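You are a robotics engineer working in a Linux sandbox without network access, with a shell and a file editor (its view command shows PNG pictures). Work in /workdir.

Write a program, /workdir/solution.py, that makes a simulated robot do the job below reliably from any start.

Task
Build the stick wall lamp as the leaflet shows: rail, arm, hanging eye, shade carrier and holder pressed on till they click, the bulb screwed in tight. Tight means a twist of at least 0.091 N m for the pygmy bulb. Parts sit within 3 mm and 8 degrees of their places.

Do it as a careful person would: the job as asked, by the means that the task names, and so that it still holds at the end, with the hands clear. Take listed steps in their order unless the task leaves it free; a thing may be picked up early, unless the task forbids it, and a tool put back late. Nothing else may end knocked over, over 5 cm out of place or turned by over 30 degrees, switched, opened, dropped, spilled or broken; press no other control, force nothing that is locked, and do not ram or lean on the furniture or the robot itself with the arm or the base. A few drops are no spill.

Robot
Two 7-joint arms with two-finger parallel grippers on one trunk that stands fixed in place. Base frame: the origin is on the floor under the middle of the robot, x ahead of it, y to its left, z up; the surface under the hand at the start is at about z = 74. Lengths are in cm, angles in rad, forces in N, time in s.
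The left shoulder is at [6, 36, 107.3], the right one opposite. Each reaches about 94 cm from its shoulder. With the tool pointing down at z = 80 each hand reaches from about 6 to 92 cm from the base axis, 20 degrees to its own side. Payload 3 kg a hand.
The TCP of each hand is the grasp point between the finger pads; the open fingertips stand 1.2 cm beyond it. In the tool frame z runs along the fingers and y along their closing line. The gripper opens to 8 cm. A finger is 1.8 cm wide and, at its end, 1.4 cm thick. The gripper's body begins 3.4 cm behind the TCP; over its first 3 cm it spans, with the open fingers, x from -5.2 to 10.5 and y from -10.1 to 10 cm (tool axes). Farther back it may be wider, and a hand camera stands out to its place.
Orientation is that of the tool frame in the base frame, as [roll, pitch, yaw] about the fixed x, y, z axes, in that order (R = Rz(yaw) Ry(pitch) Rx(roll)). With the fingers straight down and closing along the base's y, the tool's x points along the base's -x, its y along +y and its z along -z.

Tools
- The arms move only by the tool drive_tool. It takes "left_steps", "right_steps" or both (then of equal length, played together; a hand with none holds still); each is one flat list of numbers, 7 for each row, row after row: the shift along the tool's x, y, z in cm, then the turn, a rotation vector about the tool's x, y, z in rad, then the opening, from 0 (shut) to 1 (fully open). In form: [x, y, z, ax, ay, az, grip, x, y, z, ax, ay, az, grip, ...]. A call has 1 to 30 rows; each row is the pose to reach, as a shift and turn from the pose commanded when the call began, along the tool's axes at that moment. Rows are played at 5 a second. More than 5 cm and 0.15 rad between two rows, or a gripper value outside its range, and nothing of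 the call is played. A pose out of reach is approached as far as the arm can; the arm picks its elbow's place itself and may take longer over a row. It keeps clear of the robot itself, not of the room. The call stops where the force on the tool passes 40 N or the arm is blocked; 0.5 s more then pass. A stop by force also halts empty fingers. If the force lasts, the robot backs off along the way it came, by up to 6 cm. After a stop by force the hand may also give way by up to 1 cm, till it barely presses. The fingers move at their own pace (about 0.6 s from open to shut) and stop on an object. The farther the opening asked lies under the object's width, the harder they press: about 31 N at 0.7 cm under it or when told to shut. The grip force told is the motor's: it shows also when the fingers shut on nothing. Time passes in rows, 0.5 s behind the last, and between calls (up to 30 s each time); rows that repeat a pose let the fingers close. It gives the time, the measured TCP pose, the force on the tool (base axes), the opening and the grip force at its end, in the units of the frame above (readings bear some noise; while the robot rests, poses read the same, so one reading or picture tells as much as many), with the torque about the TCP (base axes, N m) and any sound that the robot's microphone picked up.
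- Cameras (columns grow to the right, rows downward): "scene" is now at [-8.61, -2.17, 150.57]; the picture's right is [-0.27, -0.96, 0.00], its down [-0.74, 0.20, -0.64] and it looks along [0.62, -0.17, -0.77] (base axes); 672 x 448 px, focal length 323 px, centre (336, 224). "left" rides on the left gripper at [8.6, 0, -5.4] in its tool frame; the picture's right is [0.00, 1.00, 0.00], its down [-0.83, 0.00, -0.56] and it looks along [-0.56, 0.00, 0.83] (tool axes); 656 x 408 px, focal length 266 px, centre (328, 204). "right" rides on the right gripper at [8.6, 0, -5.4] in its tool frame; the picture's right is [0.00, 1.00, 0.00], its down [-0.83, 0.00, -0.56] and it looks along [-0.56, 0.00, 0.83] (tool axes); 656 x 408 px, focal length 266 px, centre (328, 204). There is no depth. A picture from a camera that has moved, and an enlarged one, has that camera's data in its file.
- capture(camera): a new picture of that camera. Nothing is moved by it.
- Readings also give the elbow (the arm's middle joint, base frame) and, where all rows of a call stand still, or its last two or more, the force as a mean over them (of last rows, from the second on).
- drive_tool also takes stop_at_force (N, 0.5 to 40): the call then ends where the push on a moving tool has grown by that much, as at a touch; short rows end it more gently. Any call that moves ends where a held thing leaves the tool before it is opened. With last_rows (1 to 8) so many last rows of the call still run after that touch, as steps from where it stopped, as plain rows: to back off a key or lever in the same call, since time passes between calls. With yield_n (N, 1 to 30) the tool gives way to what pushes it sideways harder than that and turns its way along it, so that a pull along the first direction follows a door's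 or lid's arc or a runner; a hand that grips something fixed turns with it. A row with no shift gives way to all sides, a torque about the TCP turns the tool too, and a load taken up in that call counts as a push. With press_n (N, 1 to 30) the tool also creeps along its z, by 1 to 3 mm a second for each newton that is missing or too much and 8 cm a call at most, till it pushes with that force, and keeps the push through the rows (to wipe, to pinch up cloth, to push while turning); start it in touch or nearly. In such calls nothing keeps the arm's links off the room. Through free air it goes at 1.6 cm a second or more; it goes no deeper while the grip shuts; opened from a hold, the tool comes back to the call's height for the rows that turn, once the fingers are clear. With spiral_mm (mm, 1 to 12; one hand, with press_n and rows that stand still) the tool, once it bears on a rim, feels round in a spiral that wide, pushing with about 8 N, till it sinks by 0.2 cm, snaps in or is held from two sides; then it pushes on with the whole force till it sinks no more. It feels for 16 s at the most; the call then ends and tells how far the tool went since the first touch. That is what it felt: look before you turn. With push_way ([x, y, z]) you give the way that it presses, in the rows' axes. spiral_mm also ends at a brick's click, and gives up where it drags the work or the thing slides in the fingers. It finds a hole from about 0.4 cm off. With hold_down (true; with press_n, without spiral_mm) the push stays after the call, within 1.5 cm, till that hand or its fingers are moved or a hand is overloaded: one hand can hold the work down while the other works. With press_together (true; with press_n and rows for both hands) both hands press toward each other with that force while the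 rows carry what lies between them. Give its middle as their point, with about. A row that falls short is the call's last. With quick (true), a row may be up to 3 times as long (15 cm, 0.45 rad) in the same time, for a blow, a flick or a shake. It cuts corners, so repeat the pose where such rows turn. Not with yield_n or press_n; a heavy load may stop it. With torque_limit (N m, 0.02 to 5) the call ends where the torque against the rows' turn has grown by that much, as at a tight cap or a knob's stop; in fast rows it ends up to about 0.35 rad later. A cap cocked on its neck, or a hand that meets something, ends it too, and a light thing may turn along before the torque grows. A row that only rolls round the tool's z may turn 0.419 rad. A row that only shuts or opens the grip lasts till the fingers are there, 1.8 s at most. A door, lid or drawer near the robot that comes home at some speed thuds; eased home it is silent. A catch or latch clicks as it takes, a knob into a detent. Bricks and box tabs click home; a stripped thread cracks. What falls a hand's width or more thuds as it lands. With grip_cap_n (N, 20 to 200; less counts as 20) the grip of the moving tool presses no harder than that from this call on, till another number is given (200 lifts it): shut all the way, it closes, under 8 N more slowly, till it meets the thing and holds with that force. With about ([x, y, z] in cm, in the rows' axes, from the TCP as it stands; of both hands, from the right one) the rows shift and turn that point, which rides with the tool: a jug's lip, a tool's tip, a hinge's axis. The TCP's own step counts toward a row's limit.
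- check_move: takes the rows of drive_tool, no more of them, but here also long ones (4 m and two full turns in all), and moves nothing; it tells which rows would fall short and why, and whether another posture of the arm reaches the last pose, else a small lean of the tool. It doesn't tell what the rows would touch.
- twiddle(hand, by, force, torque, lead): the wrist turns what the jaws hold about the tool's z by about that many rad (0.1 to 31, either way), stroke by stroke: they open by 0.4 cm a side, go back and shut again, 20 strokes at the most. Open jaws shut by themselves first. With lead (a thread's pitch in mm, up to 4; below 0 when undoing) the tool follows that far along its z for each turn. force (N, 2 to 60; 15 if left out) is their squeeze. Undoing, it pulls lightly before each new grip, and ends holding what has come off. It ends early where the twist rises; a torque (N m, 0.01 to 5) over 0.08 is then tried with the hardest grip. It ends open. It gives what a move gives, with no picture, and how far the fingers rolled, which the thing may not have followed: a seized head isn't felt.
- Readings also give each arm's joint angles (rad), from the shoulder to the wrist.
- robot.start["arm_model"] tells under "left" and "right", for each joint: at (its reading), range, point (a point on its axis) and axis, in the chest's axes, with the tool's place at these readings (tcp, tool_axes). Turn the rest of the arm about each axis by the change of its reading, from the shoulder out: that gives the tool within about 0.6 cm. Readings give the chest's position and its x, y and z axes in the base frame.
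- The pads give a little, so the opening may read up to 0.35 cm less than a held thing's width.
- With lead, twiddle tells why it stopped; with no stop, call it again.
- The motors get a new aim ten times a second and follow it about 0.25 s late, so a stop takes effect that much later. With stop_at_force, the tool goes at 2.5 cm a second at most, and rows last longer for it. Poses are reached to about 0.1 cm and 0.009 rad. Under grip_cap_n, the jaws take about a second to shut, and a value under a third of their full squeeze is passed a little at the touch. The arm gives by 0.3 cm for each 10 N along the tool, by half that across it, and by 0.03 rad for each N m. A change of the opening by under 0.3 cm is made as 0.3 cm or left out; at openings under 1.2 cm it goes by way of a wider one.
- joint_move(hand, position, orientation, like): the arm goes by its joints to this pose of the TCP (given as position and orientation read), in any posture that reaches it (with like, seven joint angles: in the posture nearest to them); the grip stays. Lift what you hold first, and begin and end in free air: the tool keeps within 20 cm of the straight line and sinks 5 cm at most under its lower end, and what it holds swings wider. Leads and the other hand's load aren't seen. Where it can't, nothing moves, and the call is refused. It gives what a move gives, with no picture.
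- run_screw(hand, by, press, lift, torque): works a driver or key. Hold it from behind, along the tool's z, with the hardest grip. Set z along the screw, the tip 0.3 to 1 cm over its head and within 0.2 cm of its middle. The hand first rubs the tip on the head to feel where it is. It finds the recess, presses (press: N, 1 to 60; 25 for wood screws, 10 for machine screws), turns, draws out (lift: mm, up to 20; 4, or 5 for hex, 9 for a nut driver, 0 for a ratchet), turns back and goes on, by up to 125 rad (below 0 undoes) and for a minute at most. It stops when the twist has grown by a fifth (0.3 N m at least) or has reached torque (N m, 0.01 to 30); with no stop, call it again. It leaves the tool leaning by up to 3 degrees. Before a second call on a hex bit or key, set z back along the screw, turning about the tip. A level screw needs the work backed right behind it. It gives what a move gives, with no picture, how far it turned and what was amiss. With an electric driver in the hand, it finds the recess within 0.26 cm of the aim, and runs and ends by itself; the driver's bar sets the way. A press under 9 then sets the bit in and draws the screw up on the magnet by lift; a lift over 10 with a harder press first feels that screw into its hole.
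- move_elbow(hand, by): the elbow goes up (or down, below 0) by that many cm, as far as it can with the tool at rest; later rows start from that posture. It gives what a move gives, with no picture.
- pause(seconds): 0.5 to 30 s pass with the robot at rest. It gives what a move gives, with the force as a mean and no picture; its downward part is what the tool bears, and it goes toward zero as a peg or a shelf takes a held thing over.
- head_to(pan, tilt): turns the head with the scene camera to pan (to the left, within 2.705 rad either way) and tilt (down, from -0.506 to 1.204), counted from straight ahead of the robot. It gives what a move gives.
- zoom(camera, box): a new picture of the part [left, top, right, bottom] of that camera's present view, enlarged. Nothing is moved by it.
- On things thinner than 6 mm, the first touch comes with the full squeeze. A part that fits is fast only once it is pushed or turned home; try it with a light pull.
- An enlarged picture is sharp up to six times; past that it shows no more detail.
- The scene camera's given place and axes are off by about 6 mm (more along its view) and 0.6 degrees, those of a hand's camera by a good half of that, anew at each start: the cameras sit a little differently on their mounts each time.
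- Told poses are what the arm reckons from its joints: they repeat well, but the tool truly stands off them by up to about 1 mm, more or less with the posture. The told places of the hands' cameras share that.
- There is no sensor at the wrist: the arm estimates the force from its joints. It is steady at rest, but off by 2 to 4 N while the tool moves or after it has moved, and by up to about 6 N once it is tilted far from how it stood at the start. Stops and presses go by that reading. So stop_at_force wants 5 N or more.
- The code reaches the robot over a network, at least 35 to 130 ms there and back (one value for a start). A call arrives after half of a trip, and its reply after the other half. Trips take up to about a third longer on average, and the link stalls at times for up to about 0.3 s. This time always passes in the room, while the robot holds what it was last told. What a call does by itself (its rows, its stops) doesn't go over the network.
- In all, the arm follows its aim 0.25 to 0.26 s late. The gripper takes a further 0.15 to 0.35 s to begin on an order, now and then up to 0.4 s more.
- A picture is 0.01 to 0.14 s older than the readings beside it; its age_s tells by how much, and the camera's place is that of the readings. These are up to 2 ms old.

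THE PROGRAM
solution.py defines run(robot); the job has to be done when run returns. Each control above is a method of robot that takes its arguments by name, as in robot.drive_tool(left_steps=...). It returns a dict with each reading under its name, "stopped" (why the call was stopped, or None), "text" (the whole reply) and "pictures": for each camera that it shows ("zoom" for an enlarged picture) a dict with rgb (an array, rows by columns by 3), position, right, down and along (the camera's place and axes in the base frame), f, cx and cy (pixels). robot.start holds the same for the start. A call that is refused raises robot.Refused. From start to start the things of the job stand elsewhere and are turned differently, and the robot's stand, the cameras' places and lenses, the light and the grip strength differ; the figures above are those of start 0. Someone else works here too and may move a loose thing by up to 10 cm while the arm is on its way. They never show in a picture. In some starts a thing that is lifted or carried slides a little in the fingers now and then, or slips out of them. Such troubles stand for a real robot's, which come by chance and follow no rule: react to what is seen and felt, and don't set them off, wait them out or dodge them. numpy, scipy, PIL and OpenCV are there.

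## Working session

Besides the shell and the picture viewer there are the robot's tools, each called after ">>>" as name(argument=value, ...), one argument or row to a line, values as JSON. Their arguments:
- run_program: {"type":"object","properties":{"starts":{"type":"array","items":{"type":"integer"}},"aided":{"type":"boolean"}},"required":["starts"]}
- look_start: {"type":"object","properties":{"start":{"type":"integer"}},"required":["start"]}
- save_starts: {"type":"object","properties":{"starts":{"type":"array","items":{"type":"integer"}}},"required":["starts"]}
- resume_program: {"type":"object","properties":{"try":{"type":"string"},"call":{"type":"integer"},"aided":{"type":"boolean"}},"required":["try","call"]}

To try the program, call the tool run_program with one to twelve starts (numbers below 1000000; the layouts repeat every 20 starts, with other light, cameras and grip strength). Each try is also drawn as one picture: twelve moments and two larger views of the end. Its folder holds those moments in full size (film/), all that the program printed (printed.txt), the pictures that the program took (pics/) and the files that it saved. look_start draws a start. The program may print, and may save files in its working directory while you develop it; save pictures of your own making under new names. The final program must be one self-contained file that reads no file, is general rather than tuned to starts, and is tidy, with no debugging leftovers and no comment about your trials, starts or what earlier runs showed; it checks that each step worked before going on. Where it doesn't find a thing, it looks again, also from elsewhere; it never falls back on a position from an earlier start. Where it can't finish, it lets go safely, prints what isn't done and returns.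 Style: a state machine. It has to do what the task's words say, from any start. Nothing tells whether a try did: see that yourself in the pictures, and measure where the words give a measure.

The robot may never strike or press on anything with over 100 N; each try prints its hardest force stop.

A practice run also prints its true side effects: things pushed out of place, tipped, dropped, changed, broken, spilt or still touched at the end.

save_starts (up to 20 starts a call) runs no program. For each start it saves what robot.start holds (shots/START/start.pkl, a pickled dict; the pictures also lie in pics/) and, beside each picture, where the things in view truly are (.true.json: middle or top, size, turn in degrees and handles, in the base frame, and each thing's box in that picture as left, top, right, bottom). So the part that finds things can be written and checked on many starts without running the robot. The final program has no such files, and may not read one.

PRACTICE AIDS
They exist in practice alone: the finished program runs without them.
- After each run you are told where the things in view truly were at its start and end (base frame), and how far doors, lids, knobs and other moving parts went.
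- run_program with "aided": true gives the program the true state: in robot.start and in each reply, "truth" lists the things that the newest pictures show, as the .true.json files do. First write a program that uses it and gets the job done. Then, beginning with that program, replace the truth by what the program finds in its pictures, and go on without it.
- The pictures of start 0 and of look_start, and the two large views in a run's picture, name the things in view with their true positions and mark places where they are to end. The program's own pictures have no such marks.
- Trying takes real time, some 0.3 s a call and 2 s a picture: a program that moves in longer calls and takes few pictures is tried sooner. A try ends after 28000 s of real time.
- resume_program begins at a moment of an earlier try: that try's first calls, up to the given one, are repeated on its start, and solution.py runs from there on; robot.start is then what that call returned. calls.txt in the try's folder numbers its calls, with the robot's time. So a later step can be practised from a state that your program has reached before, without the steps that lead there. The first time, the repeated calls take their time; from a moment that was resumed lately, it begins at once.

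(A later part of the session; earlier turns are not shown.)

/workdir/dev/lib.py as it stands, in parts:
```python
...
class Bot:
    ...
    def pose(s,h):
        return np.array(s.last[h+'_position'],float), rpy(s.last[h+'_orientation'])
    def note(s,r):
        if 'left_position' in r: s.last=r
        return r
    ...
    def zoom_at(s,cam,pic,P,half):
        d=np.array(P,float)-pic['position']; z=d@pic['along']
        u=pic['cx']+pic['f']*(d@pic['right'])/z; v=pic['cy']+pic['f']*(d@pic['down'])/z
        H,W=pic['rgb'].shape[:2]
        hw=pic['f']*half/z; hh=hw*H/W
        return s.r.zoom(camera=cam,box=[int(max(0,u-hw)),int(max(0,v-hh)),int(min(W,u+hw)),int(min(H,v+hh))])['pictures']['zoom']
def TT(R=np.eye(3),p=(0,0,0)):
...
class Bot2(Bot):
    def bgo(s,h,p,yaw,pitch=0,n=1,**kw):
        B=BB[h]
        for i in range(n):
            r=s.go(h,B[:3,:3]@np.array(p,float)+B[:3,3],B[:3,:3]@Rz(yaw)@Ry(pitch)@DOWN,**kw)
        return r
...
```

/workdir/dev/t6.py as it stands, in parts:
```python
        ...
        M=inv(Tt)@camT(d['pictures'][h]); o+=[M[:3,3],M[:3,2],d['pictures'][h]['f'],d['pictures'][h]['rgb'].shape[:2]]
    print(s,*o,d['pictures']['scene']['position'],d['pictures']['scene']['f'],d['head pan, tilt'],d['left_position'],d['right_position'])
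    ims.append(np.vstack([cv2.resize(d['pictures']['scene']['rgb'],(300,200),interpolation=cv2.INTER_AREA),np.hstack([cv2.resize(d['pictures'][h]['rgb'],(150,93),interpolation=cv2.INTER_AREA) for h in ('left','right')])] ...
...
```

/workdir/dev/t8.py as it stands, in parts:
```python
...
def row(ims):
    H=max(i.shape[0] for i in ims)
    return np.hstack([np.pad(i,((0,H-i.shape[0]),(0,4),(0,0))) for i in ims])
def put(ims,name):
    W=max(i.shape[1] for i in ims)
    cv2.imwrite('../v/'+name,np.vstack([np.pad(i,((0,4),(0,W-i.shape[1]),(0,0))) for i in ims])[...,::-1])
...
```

View /workdir/v/a.png

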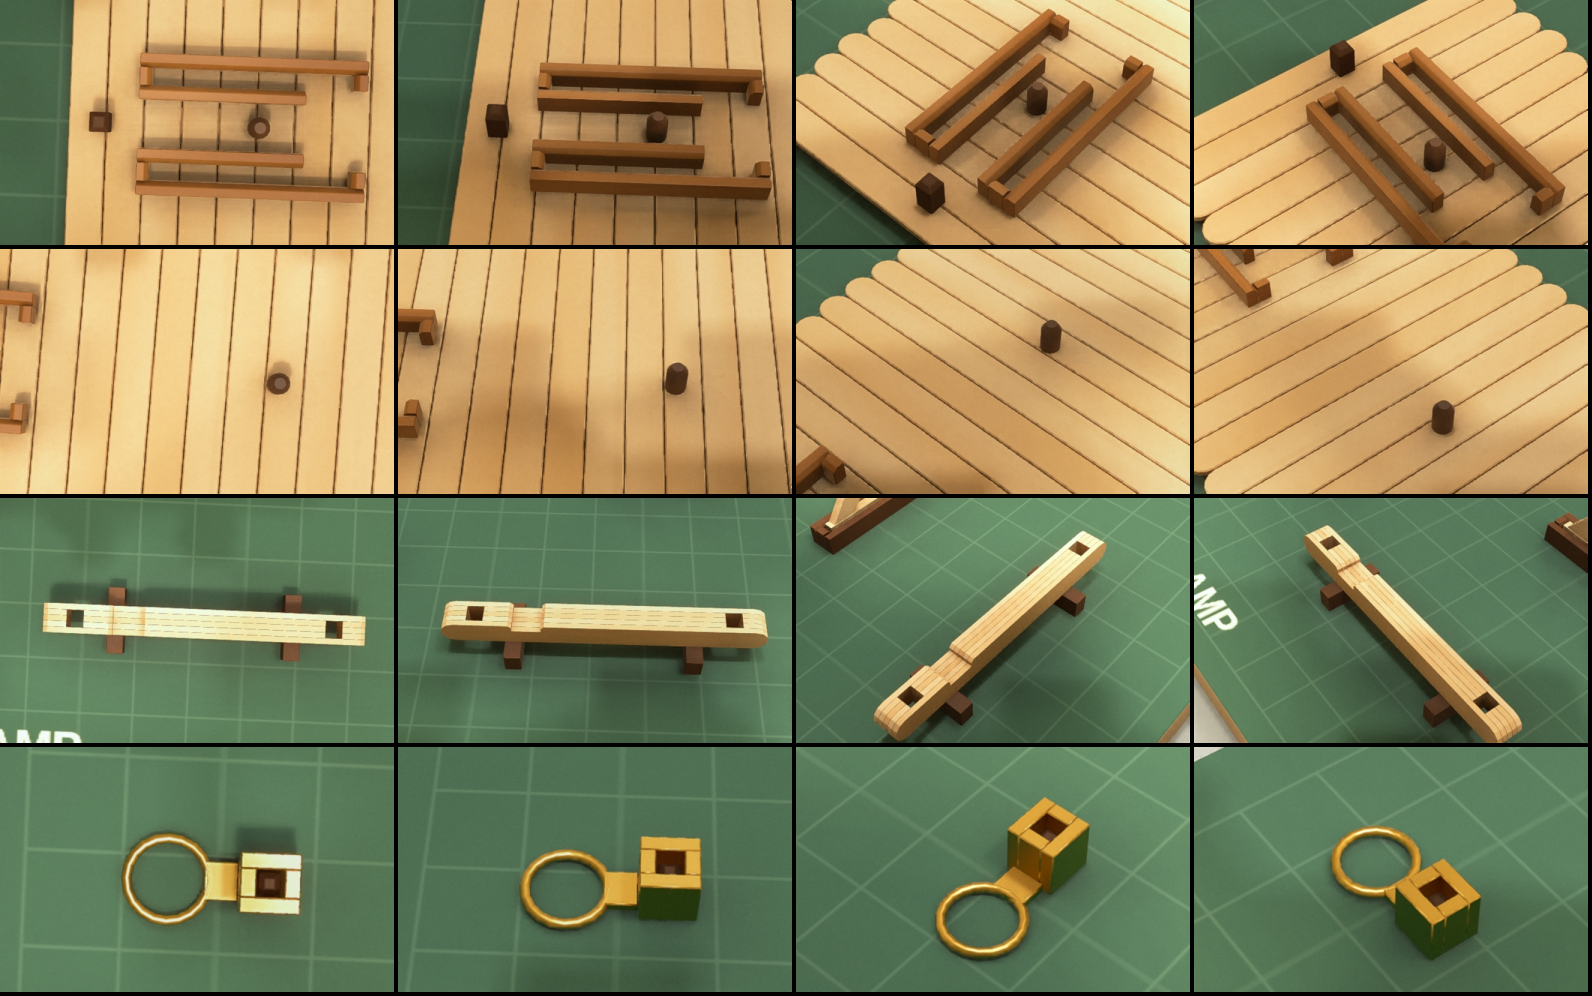

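View /workdir/v/b.png

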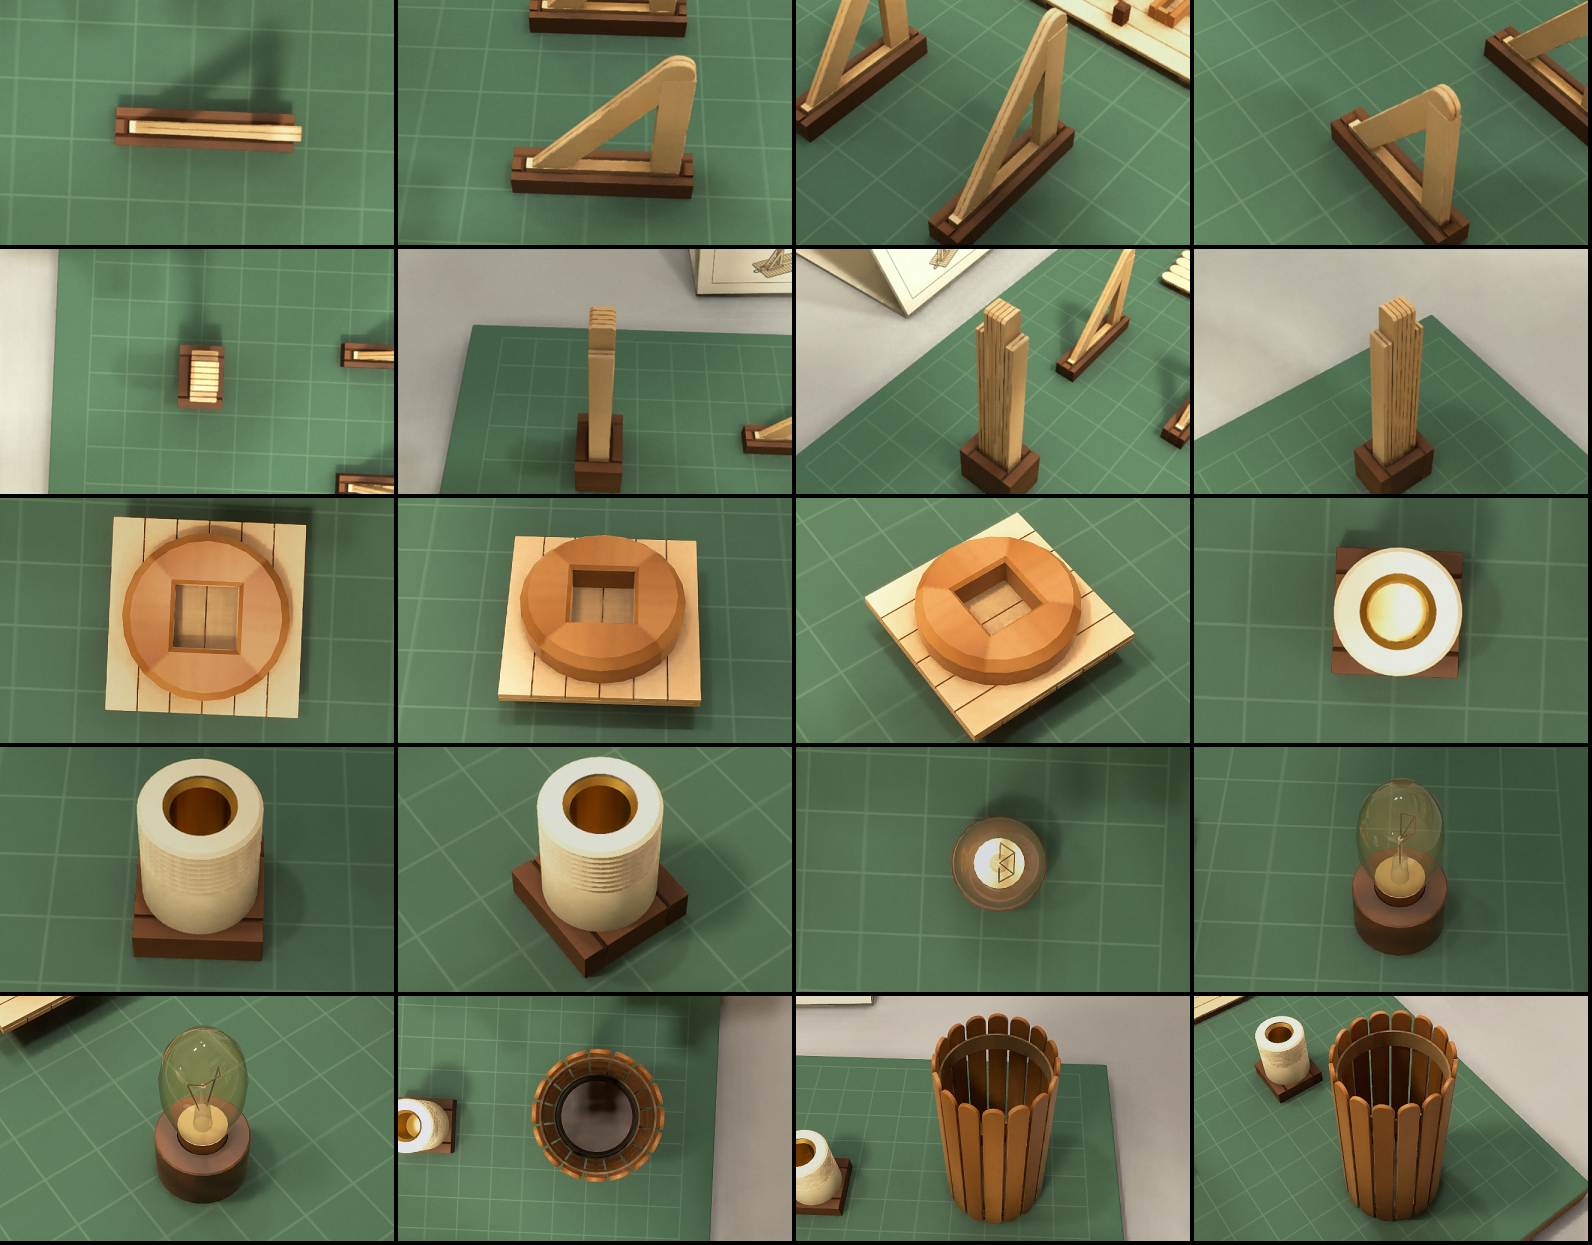

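```bash
cd /workdir/dev; cat > t9.py <<'E'
from t8 import *
ims=[]
for i in range(20):
    s=pickle.load(open(f'../shots/{i}/start.pkl','rb'))
    ims.append(cv2.resize(s['pictures']['scene']['rgb'],None,fx=.58,fy=.58,interpolation=cv2.INTER_AREA))
    if i==0: print(s.keys(), s['pictures']['scene'].keys(), s['arm_model']['left'] if isinstance(s['arm_model'],dict) else '')
    print(i,s['left_position'],s['right_position'],s['head pan, tilt'],s['pictures']['scene']['f'],s['pictures']['left']['f'],s['pictures']['left']['rgb'].shape,s['pictures']['scene']['rgb'].shape, s['chest position'])
put([row(ims[i:i+4]) for i in range(0,20,4)],'a.png')
E
python3 t9.py
```

```text
dict_keys(['stopped', 'text', 't', 'left_position', 'left_orientation', 'left_force', 'left_torque', 'left_finger_gap', 'left_grasp_force', 'left_joint angles', 'left_elbow', 'right_position', 'right_orientation', 'right_force', 'right_torque', 'right_finger_gap', 'right_grasp_force', 'right_joint angles', 'right_elbow', 'chest position', 'chest axes', 'head pan, tilt', 'pictures', 'arm_model']) dict_keys(['position', 'right', 'down', 'along', 'f', 'cx', 'cy', 'age_s', 'rgb']) {'at': [0.21712, 0.10577, 0.11397, 1.85127, -0.01292, 1.1856, 0.3358], 'range': [[-2.86234, 2.86234], [-1.72788, 1.72788], [-2.86234, 2.86234], [0.10472, 3.03687], [-2.86234, 2.86234], [-0.57596, 3.12414], [-3.64774, 2.07694]], 'point': [[6.0, 36.0, 0.0], [6.0, 36.0, 0.0], [9.26, 35.28, 31.42], [17.01, 32.61, 30.56], [53.58, 19.98, 23.77], [53.58, 19.98, 23.77], [61.88, 17.09, 13.06]], 'axis': [[0.0, 0.0, -1.0], [0.2154, 0.9765, 0.0], [-0.103, 0.0227, -0.9944], [0.3244, 0.9458, -0.012], [-0.875, 0.3049, 0.376], [0.3291, 0.9443, 0.0], [0.0003, -0.0001, 1.0]], 'slides': [False, False, False, False, False, False, False], 'tcp': [61.88,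 17.09, 3.06], 'tool_axes': [[-1.0, -0.0006, 0.0003], [-0.0006, 1.0, 0.0001], [-0.0003, 0.0001, -1.0]]}
0 [61.86, 17.12, 110.36] [57.61, -36.91, 109.32] [-0.271, 0.871] 322.8 266.2 (408, 656, 3) (448, 672, 3) [-0.0, 0.0, 107.3]
1 [49.96, 23.46, 103.7] [57.2, -16.14, 107.4] [-0.157, 0.88] 287.7 266.2 (408, 656, 3) (448, 672, 3) [-0.01, 0.01, 107.32]
2 [53.68, 12.59, 108.58] [49.09, -29.39, 105.6] [-0.483, 0.695] 253.3 266.2 (408, 656, 3) (448, 672, 3) [0.01, 0.0, 107.29]
3 [50.55, 19.65, 101.57] [61.35, -26.26, 101.72] [-0.113, 0.887] 308.9 266.2 (408, 656, 3) (448, 672, 3) [0.01, 0.01, 107.31]
4 [58.59, 36.17, 109.01] [59.84, -10.79, 101.77] [-0.058, 0.857] 316.5 266.2 (408, 656, 3) (448, 672, 3) [0.0, -0.01, 107.29]
5 [49.97, 16.98, 103.95] [58.45, -28.36, 108.02] [-0.159, 0.833] 296.2 266.2 (408, 656, 3) (448, 672, 3) [0.02, -0.0, 107.3]
6 [59.33, 15.47, 110.13] [46.51, -27.7, 108.0] [-0.099, 0.937] 256.6 266.2 (408, 656, 3) (448, 672, 3) [0.0, -0.01, 107.32]
7 [47.65, 29.77, 104.46] [56.8, -9.55, 110.04] [-0.072, 0.909] 306.2 266.2 (408, 656, 3) (448, 672, 3) [0.01, 0.01, 107.31]
8 [47.11, 23.69, 104.12] [57.72, -15.66, 104.78] [-0.126, 0.92] 299.4 266.2 (408, 656, 3) (448, 672, 3) [-0.0, -0.0, 107.3]
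9 [50.52, 30.62, 106.24] [66.89, -17.03, 101.52] [-0.038, 0.843] 291.9 266.2 (408, 656, 3) (448, 672, 3) [-0.0, 0.01, 107.31]
10 [44.53, 27.18, 107.28] [48.23, -5.52, 99.47] [-0.003, 0.88] 342.5 266.2 (408, 656, 3) (448, 672, 3) [-0.0, 0.01, 107.3]
11 [44.63, 28.72, 102.64] [56.09, -11.56, 99.96] [-0.031, 0.923] 318.8 266.2 (408, 656, 3) (448, 672, 3) [-0.01, 0.0, 107.32]
12 [54.1, 17.93, 109.44] [60.15, -28.63, 100.58] [-0.138, 0.86] 264.8 266.2 (408, 656, 3) (448, 672, 3) [0.0, -0.0, 107.3]
13 [52.54, 28.01, 100.85] [49.23, -25.26, 110.24] [-0.099, 0.895] 296.0 266.2 (408, 656, 3) (448, 672, 3) [0.01, -0.01, 107.29]
14 [64.5, 19.96, 106.28] [54.09, -32.39, 110.41] [-0.136, 0.927] 287.5 266.2 (408, 656, 3) (448, 672, 3) [0.01, 0.01, 107.29]
15 [54.02, 22.37, 105.54] [51.35, -14.39, 100.79] [-0.042, 0.831] 257.2 266.2 (408, 656, 3) (448, 672, 3) [-0.01, -0.01, 107.29]
16 [55.64, 20.85, 100.65] [52.24, -29.78, 105.34] [-0.429, 0.754] 274.2 266.2 (408, 656, 3) (448, 672, 3) [-0.0, -0.01, 107.28]
17 [46.93, 25.05, 104.75] [51.02, -17.46, 102.38] [-0.01, 0.922] 316.7 266.2 (408, 656, 3) (448, 672, 3) [-0.01, 0.01, 107.3]
18 [63.34, 27.82, 106.05] [59.59, -24.91, 100.69] [-0.175, 0.927] 281.0 266.2 (408, 656, 3) (448, 672, 3) [-0.02, 0.01, 107.32]
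19 [59.28, 25.7, 102.78] [47.51, -20.93, 101.64] [-0.108, 0.852] 328.2 266.2 (408, 656, 3) (448, 672, 3) [-0.02, 0.01, 107.29]
```

View /workdir/v/a.png

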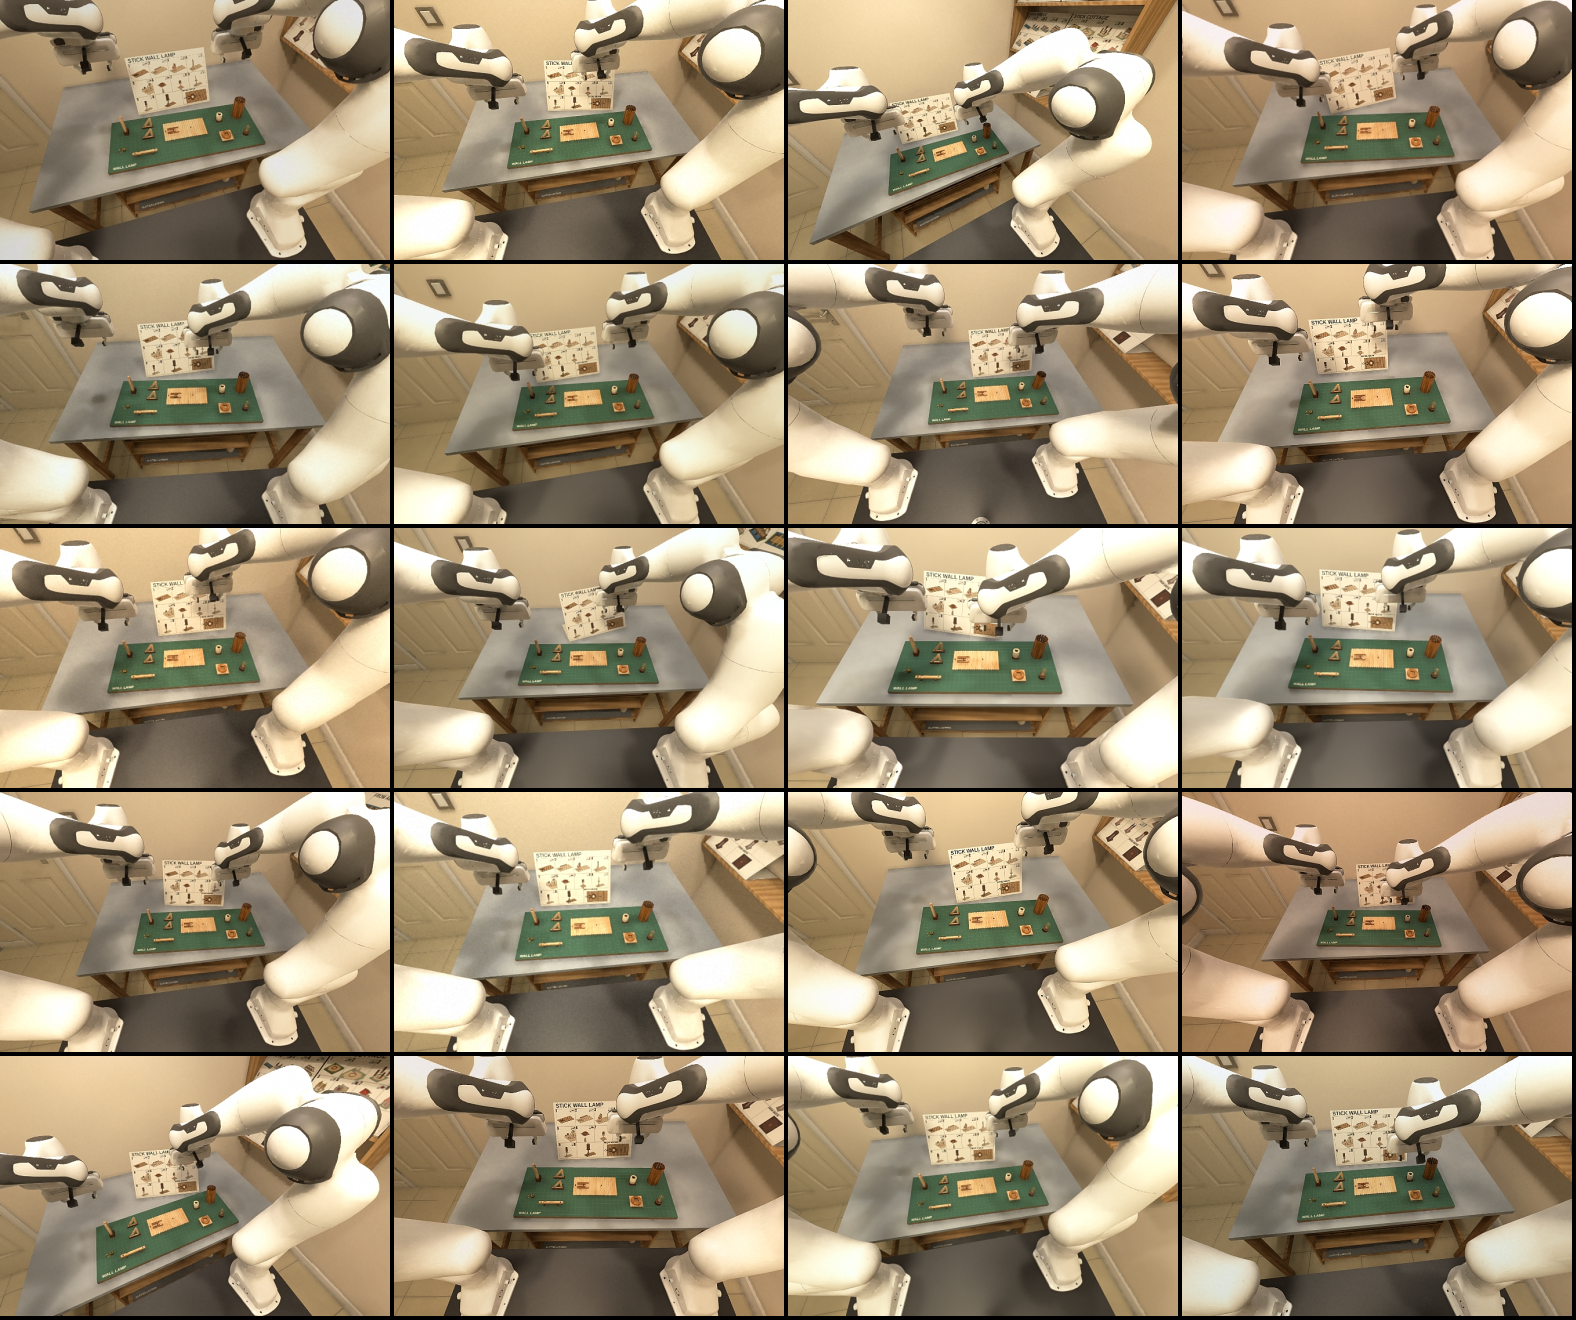

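```bash
cd /workdir; cat > dev/e2.py <<'E'
def run(robot):
    b=Bot2(robot); h='left'
    b.bgo(h,[-6,2,12],0,n=1)
    r=b.note(robot.pause(seconds=2))
    p0,R0=b.pose(h)
    cmd=np.zeros(3)
    def err(): 
        p,R=b.pose(h); return np.r_[R0.T@(p-p0)-cmd, 10*Rot.from_matrix(R0.T@R).as_rotvec()]
    def mv(d,n,hold=0,**kw):
        nonlocal cmd
        rows=[]
        for i in list(range(1,n+1))+[n]*hold: rows+=list(np.array(d)*i/n)+[0,0,0,1]
        cmd=cmd+d
        return b.note(robot.drive_tool(left_steps=[float(x) for x in rows],**kw))
    f=lambda e:' '.join('%5.2f'%x for x in e)
    rng=np.random.default_rng(0)
    for k,(d,n) in enumerate([([2,0,0],1),([0,2,0],1),([0,0,2],1),([-2,0,0],10),([0,-2,0],10),([0,0,-2],10),([.1,0,0],1),([0,.1,0],1),([-.05,0,0],1),([0,-.05,0],1),([0,0,.5],5),([0,0,.5],5),([0,0,.5],5)]):
        mv(np.array(d,float),n); s=f(err())
        for t in(.5,1,2):
            b.note(robot.pause(seconds=t)); s+=' | '+f(err())
        print(d,n,s)
    r=mv(np.array([0,0,13.]),20,stop_at_force=6); print(r['text'])
E
cat dev/lib.py dev/e2.py > solution.py
```

```text
(no output)
```

>>> run_program(
  starts=[0],
)

```text
start 0: the program ran to its end; ended at 98 s after 55 calls; force stops 0; side effects: wl plate is still touched; picture: runs/012_start0/film.png
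truly, at the start (base frame, cm): slatted back plate middle [52.9, -13.6, 76.6], turned -92.0 degrees; triangle brace middle [52.2, 5.0, 79.1], turned -92.0 degrees; triangle brace middle [59.1, 4.7, 79.1], turned -92.0 degrees; drum shade middle [55.1, -43.2, 81.6], turned -92.0 degrees; notched rail middle [43.2, 7.4, 77.2], turned -92.0 degrees; forked arm middle [58.1, 15.2, 81.8], turned -92.0 degrees; hanging eye middle [47.7, 17.9, 76.5], turned -92.0 degrees; shade carrier middle [42.6, -32.1, 77.2], turned -92.0 degrees; ribbed bulb holder middle [54.5, -32.7, 78.1], turned -92.0 degrees; pygmy bulb middle [42.1, -42.6, 79.1], turned -92.0 degrees; green craft board middle [50.9, -13.5, 76.1], turned -92.0 degrees; stick wall lamp leaflet middle [81.0, -12.3, 87.3], turned -89.0 degrees
truly, at the end (base frame, cm): slatted back plate middle [52.9, -13.6, 76.6], turned -92.0 degrees; triangle brace middle [52.2, 5.0, 79.1], turned -92.0 degrees; triangle brace middle [59.1, 4.7, 79.1], turned -92.0 degrees; drum shade middle [55.1, -43.2, 81.6], turned -92.0 degrees; notched rail middle [43.2, 7.4, 77.2], turned -92.0 degrees; forked arm middle [58.1, 15.2, 81.8], turned -92.0 degrees; hanging eye middle [47.7, 17.9, 76.5], turned -92.0 degrees; shade carrier middle [42.6, -32.1, 77.2], turned -92.0 degrees; ribbed bulb holder middle [54.5, -32.7, 78.1], turned -92.0 degrees; pygmy bulb middle [42.1, -42.6, 79.1], turned -92.0 degrees; green craft board middle [50.9, -13.5, 76.1], turned -92.0 degrees; stick wall lamp leaflet middle [81.0, -12.3, 87.3], turned -89.0 degrees
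 |  0.02 -0.02 -0.04  0.00  0.00  0.00 |  0.02 -0.02 -0.04  0.00  0.00  0.00
[0, -2, 0] 10 -0.03  0.02 -0.04  0.00  0.00  0.00 | -0.02  0.02 -0.01  0.00  0.00  0.00 | -0.02  0.02 -0.01  0.00  0.00  0.00 | -0.02  0.02 -0.01  0.00  0.00  0.00
[0, 0, -2] 10 -0.01  0.02 -0.05  0.00  0.00  0.00 | -0.01  0.01 -0.02  0.00  0.00  0.00 | -0.01  0.01 -0.03  0.00  0.00  0.00 | -0.01  0.01 -0.03  0.00  0.00  0.00
[0.1, 0, 0] 1  0.00  0.04 -0.04  0.00  0.00  0.00 |  0.00  0.04 -0.04  0.00  0.00  0.00 |  0.00  0.04 -0.04  0.00  0.00  0.00 |  0.00  0.04 -0.04  0.00  0.00  0.00
[0, 0.1, 0] 1 -0.01  0.06 -0.03  0.00  0.00  0.00 | -0.02  0.06 -0.04  0.00  0.00  0.00 | -0.02  0.06 -0.04  0.00  0.00  0.00 | -0.02  0.06 -0.04  0.00  0.00  0.00
[-0.05, 0, 0] 1  0.03  0.06 -0.04  0.00  0.00  0.00 |  0.03  0.06 -0.04  0.00  0.00  0.00 |  0.03  0.06 -0.04  0.00  0.00  0.00 |  0.03  0.06 -0.04  0.00  0.00  0.00
[0, -0.05, 0] 1  0.07 -0.04 -0.04  0.00  0.00  0.00 |  0.07 -0.04 -0.03  0.00  0.00  0.00 |  0.07 -0.04 -0.03  0.00  0.00  0.00 |  0.07 -0.04 -0.03  0.00  0.00  0.00
[0, 0, 0.5] 5  0.04 -0.03 -0.03  0.00  0.00  0.00 |  0.04 -0.02 -0.05  0.00  0.00  0.00 |  0.04 -0.02 -0.04  0.00  0.00  0.00 |  0.04 -0.02 -0.04  0.00  0.00  0.00
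[0, 0, 0.5] 5  0.04 -0.01 -0.06  0.00  0.00  0.00 |  0.04 -0.01 -0.08  0.00  0.00  0.00 |  0.04 -0.01 -0.07  0.00  0.00  0.00 |  0.04 -0.01 -0.07  0.00  0.00  0.00
[0, 0, 0.5] 5 -0.06 -0.04 -0.04  0.00  0.00  0.00 | -0.05 -0.04 -0.04  0.00  0.00  0.00 | -0.05 -0.04 -0.04  0.00  0.00  0.00 | -0.05 -0.04 -0.04  0.00  0.00  0.00
t: 98.1
left_position: [53.1, -7.49, 77.74]
left_orientation: [-3.14, 0.002, 1.531]
left_force: [-0.1, -1.6, 0.6]
left_torque: [0.19, -0.01, 0.01]
left_finger_gap: 8.01
left_grasp_force: 0.1
left_joint angles: [0.454, 0.75, 0.302, 1.819, -0.351, 0.625, -0.646]
left_elbow: [29.5, 21.79, 125.0]
right_position: [57.6, -36.92, 109.32]
right_orientation: [-3.14, 0.0, 3.142]
right_force: [-1.0, 1.4, 0.0]
right_torque: [-0.11, -0.03, -0.02]
right_finger_gap: 8.01
right_grasp_force: 0.1
right_joint angles: [-0.03, -0.11, 0.01, 2.138, 0.0, 1.114, -0.017]
right_elbow: [10.7, -36.0, 139.6]
left joints allow a turn about the tool's z of: [3.316, -3.491]
chest position: [-0.0, 0.0, 107.3]
chest axes: [[1.0, 0.0, 0.0], [0.0, 1.0, 0.0], [0.0, 0.0, 1.0]]
head pan, tilt: [-0.271, 0.871]
stopped in row 15 (left hand): the force on the tool changed by as much as was asked; the commanded pose now lies on the row's line, as far along as the tool got
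```

```bash
cd /workdir; head -8 runs/012_start0/printed.txt | cut -c1-200
```

```text
go left [53.05  -7.487 87.899] err [ 0.06   0.007 -0.019] [-0.     0.002 -0.002] F [0.6, 1.1, -0.4] gap 8.01 stop None t 3.2
[2, 0, 0] 1 -0.03  0.02 -0.03  0.01 -0.01  0.03 | -0.01  0.05 -0.03  0.00  0.00  0.00 | -0.01  0.05 -0.04  0.00  0.00  0.00 | -0.01  0.05 -0.04  0.00  0.00  0.00
[0, 2, 0] 1 -0.02 -0.01  0.00  0.02 -0.00  0.00 | -0.03 -0.03 -0.02  0.00  0.00  0.00 | -0.03 -0.03 -0.02  0.00  0.00  0.00 | -0.03 -0.03 -0.02  0.00  0.00  0.00
[0, 0, 2] 1 -0.02 -0.03 -0.08  0.00  0.00  0.02 |  0.01 -0.02 -0.07  0.00  0.00  0.00 |  0.01 -0.02 -0.07  0.00  0.00  0.00 |  0.01 -0.03 -0.07  0.00  0.00  0.00
[-2, 0, 0] 10  0.01 -0.03 -0.03  0.00  0.00  0.00 |  0.02 -0.02 -0.04  0.00  0.00  0.00 |  0.02 -0.02 -0.04  0.00  0.00  0.00 |  0.02 -0.02 -0.04  0.00  0.00  0.00
[0, -2, 0] 10 -0.03  0.02 -0.04  0.00  0.00  0.00 | -0.02  0.02 -0.01  0.00  0.00  0.00 | -0.02  0.02 -0.01  0.00  0.00  0.00 | -0.02  0.02 -0.01  0.00  0.00  0.00
[0, 0, -2] 10 -0.01  0.02 -0.05  0.00  0.00  0.00 | -0.01  0.01 -0.02  0.00  0.00  0.00 | -0.01  0.01 -0.03  0.00  0.00  0.00 | -0.01  0.01 -0.03  0.00  0.00  0.00
[0.1, 0, 0] 1  0.00  0.04 -0.04  0.00  0.00  0.00 |  0.00  0.04 -0.04  0.00  0.00  0.00 |  0.00  0.04 -0.04  0.00  0.00  0.00 |  0.00  0.04 -0.04  0.00  0.00  0.00
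```

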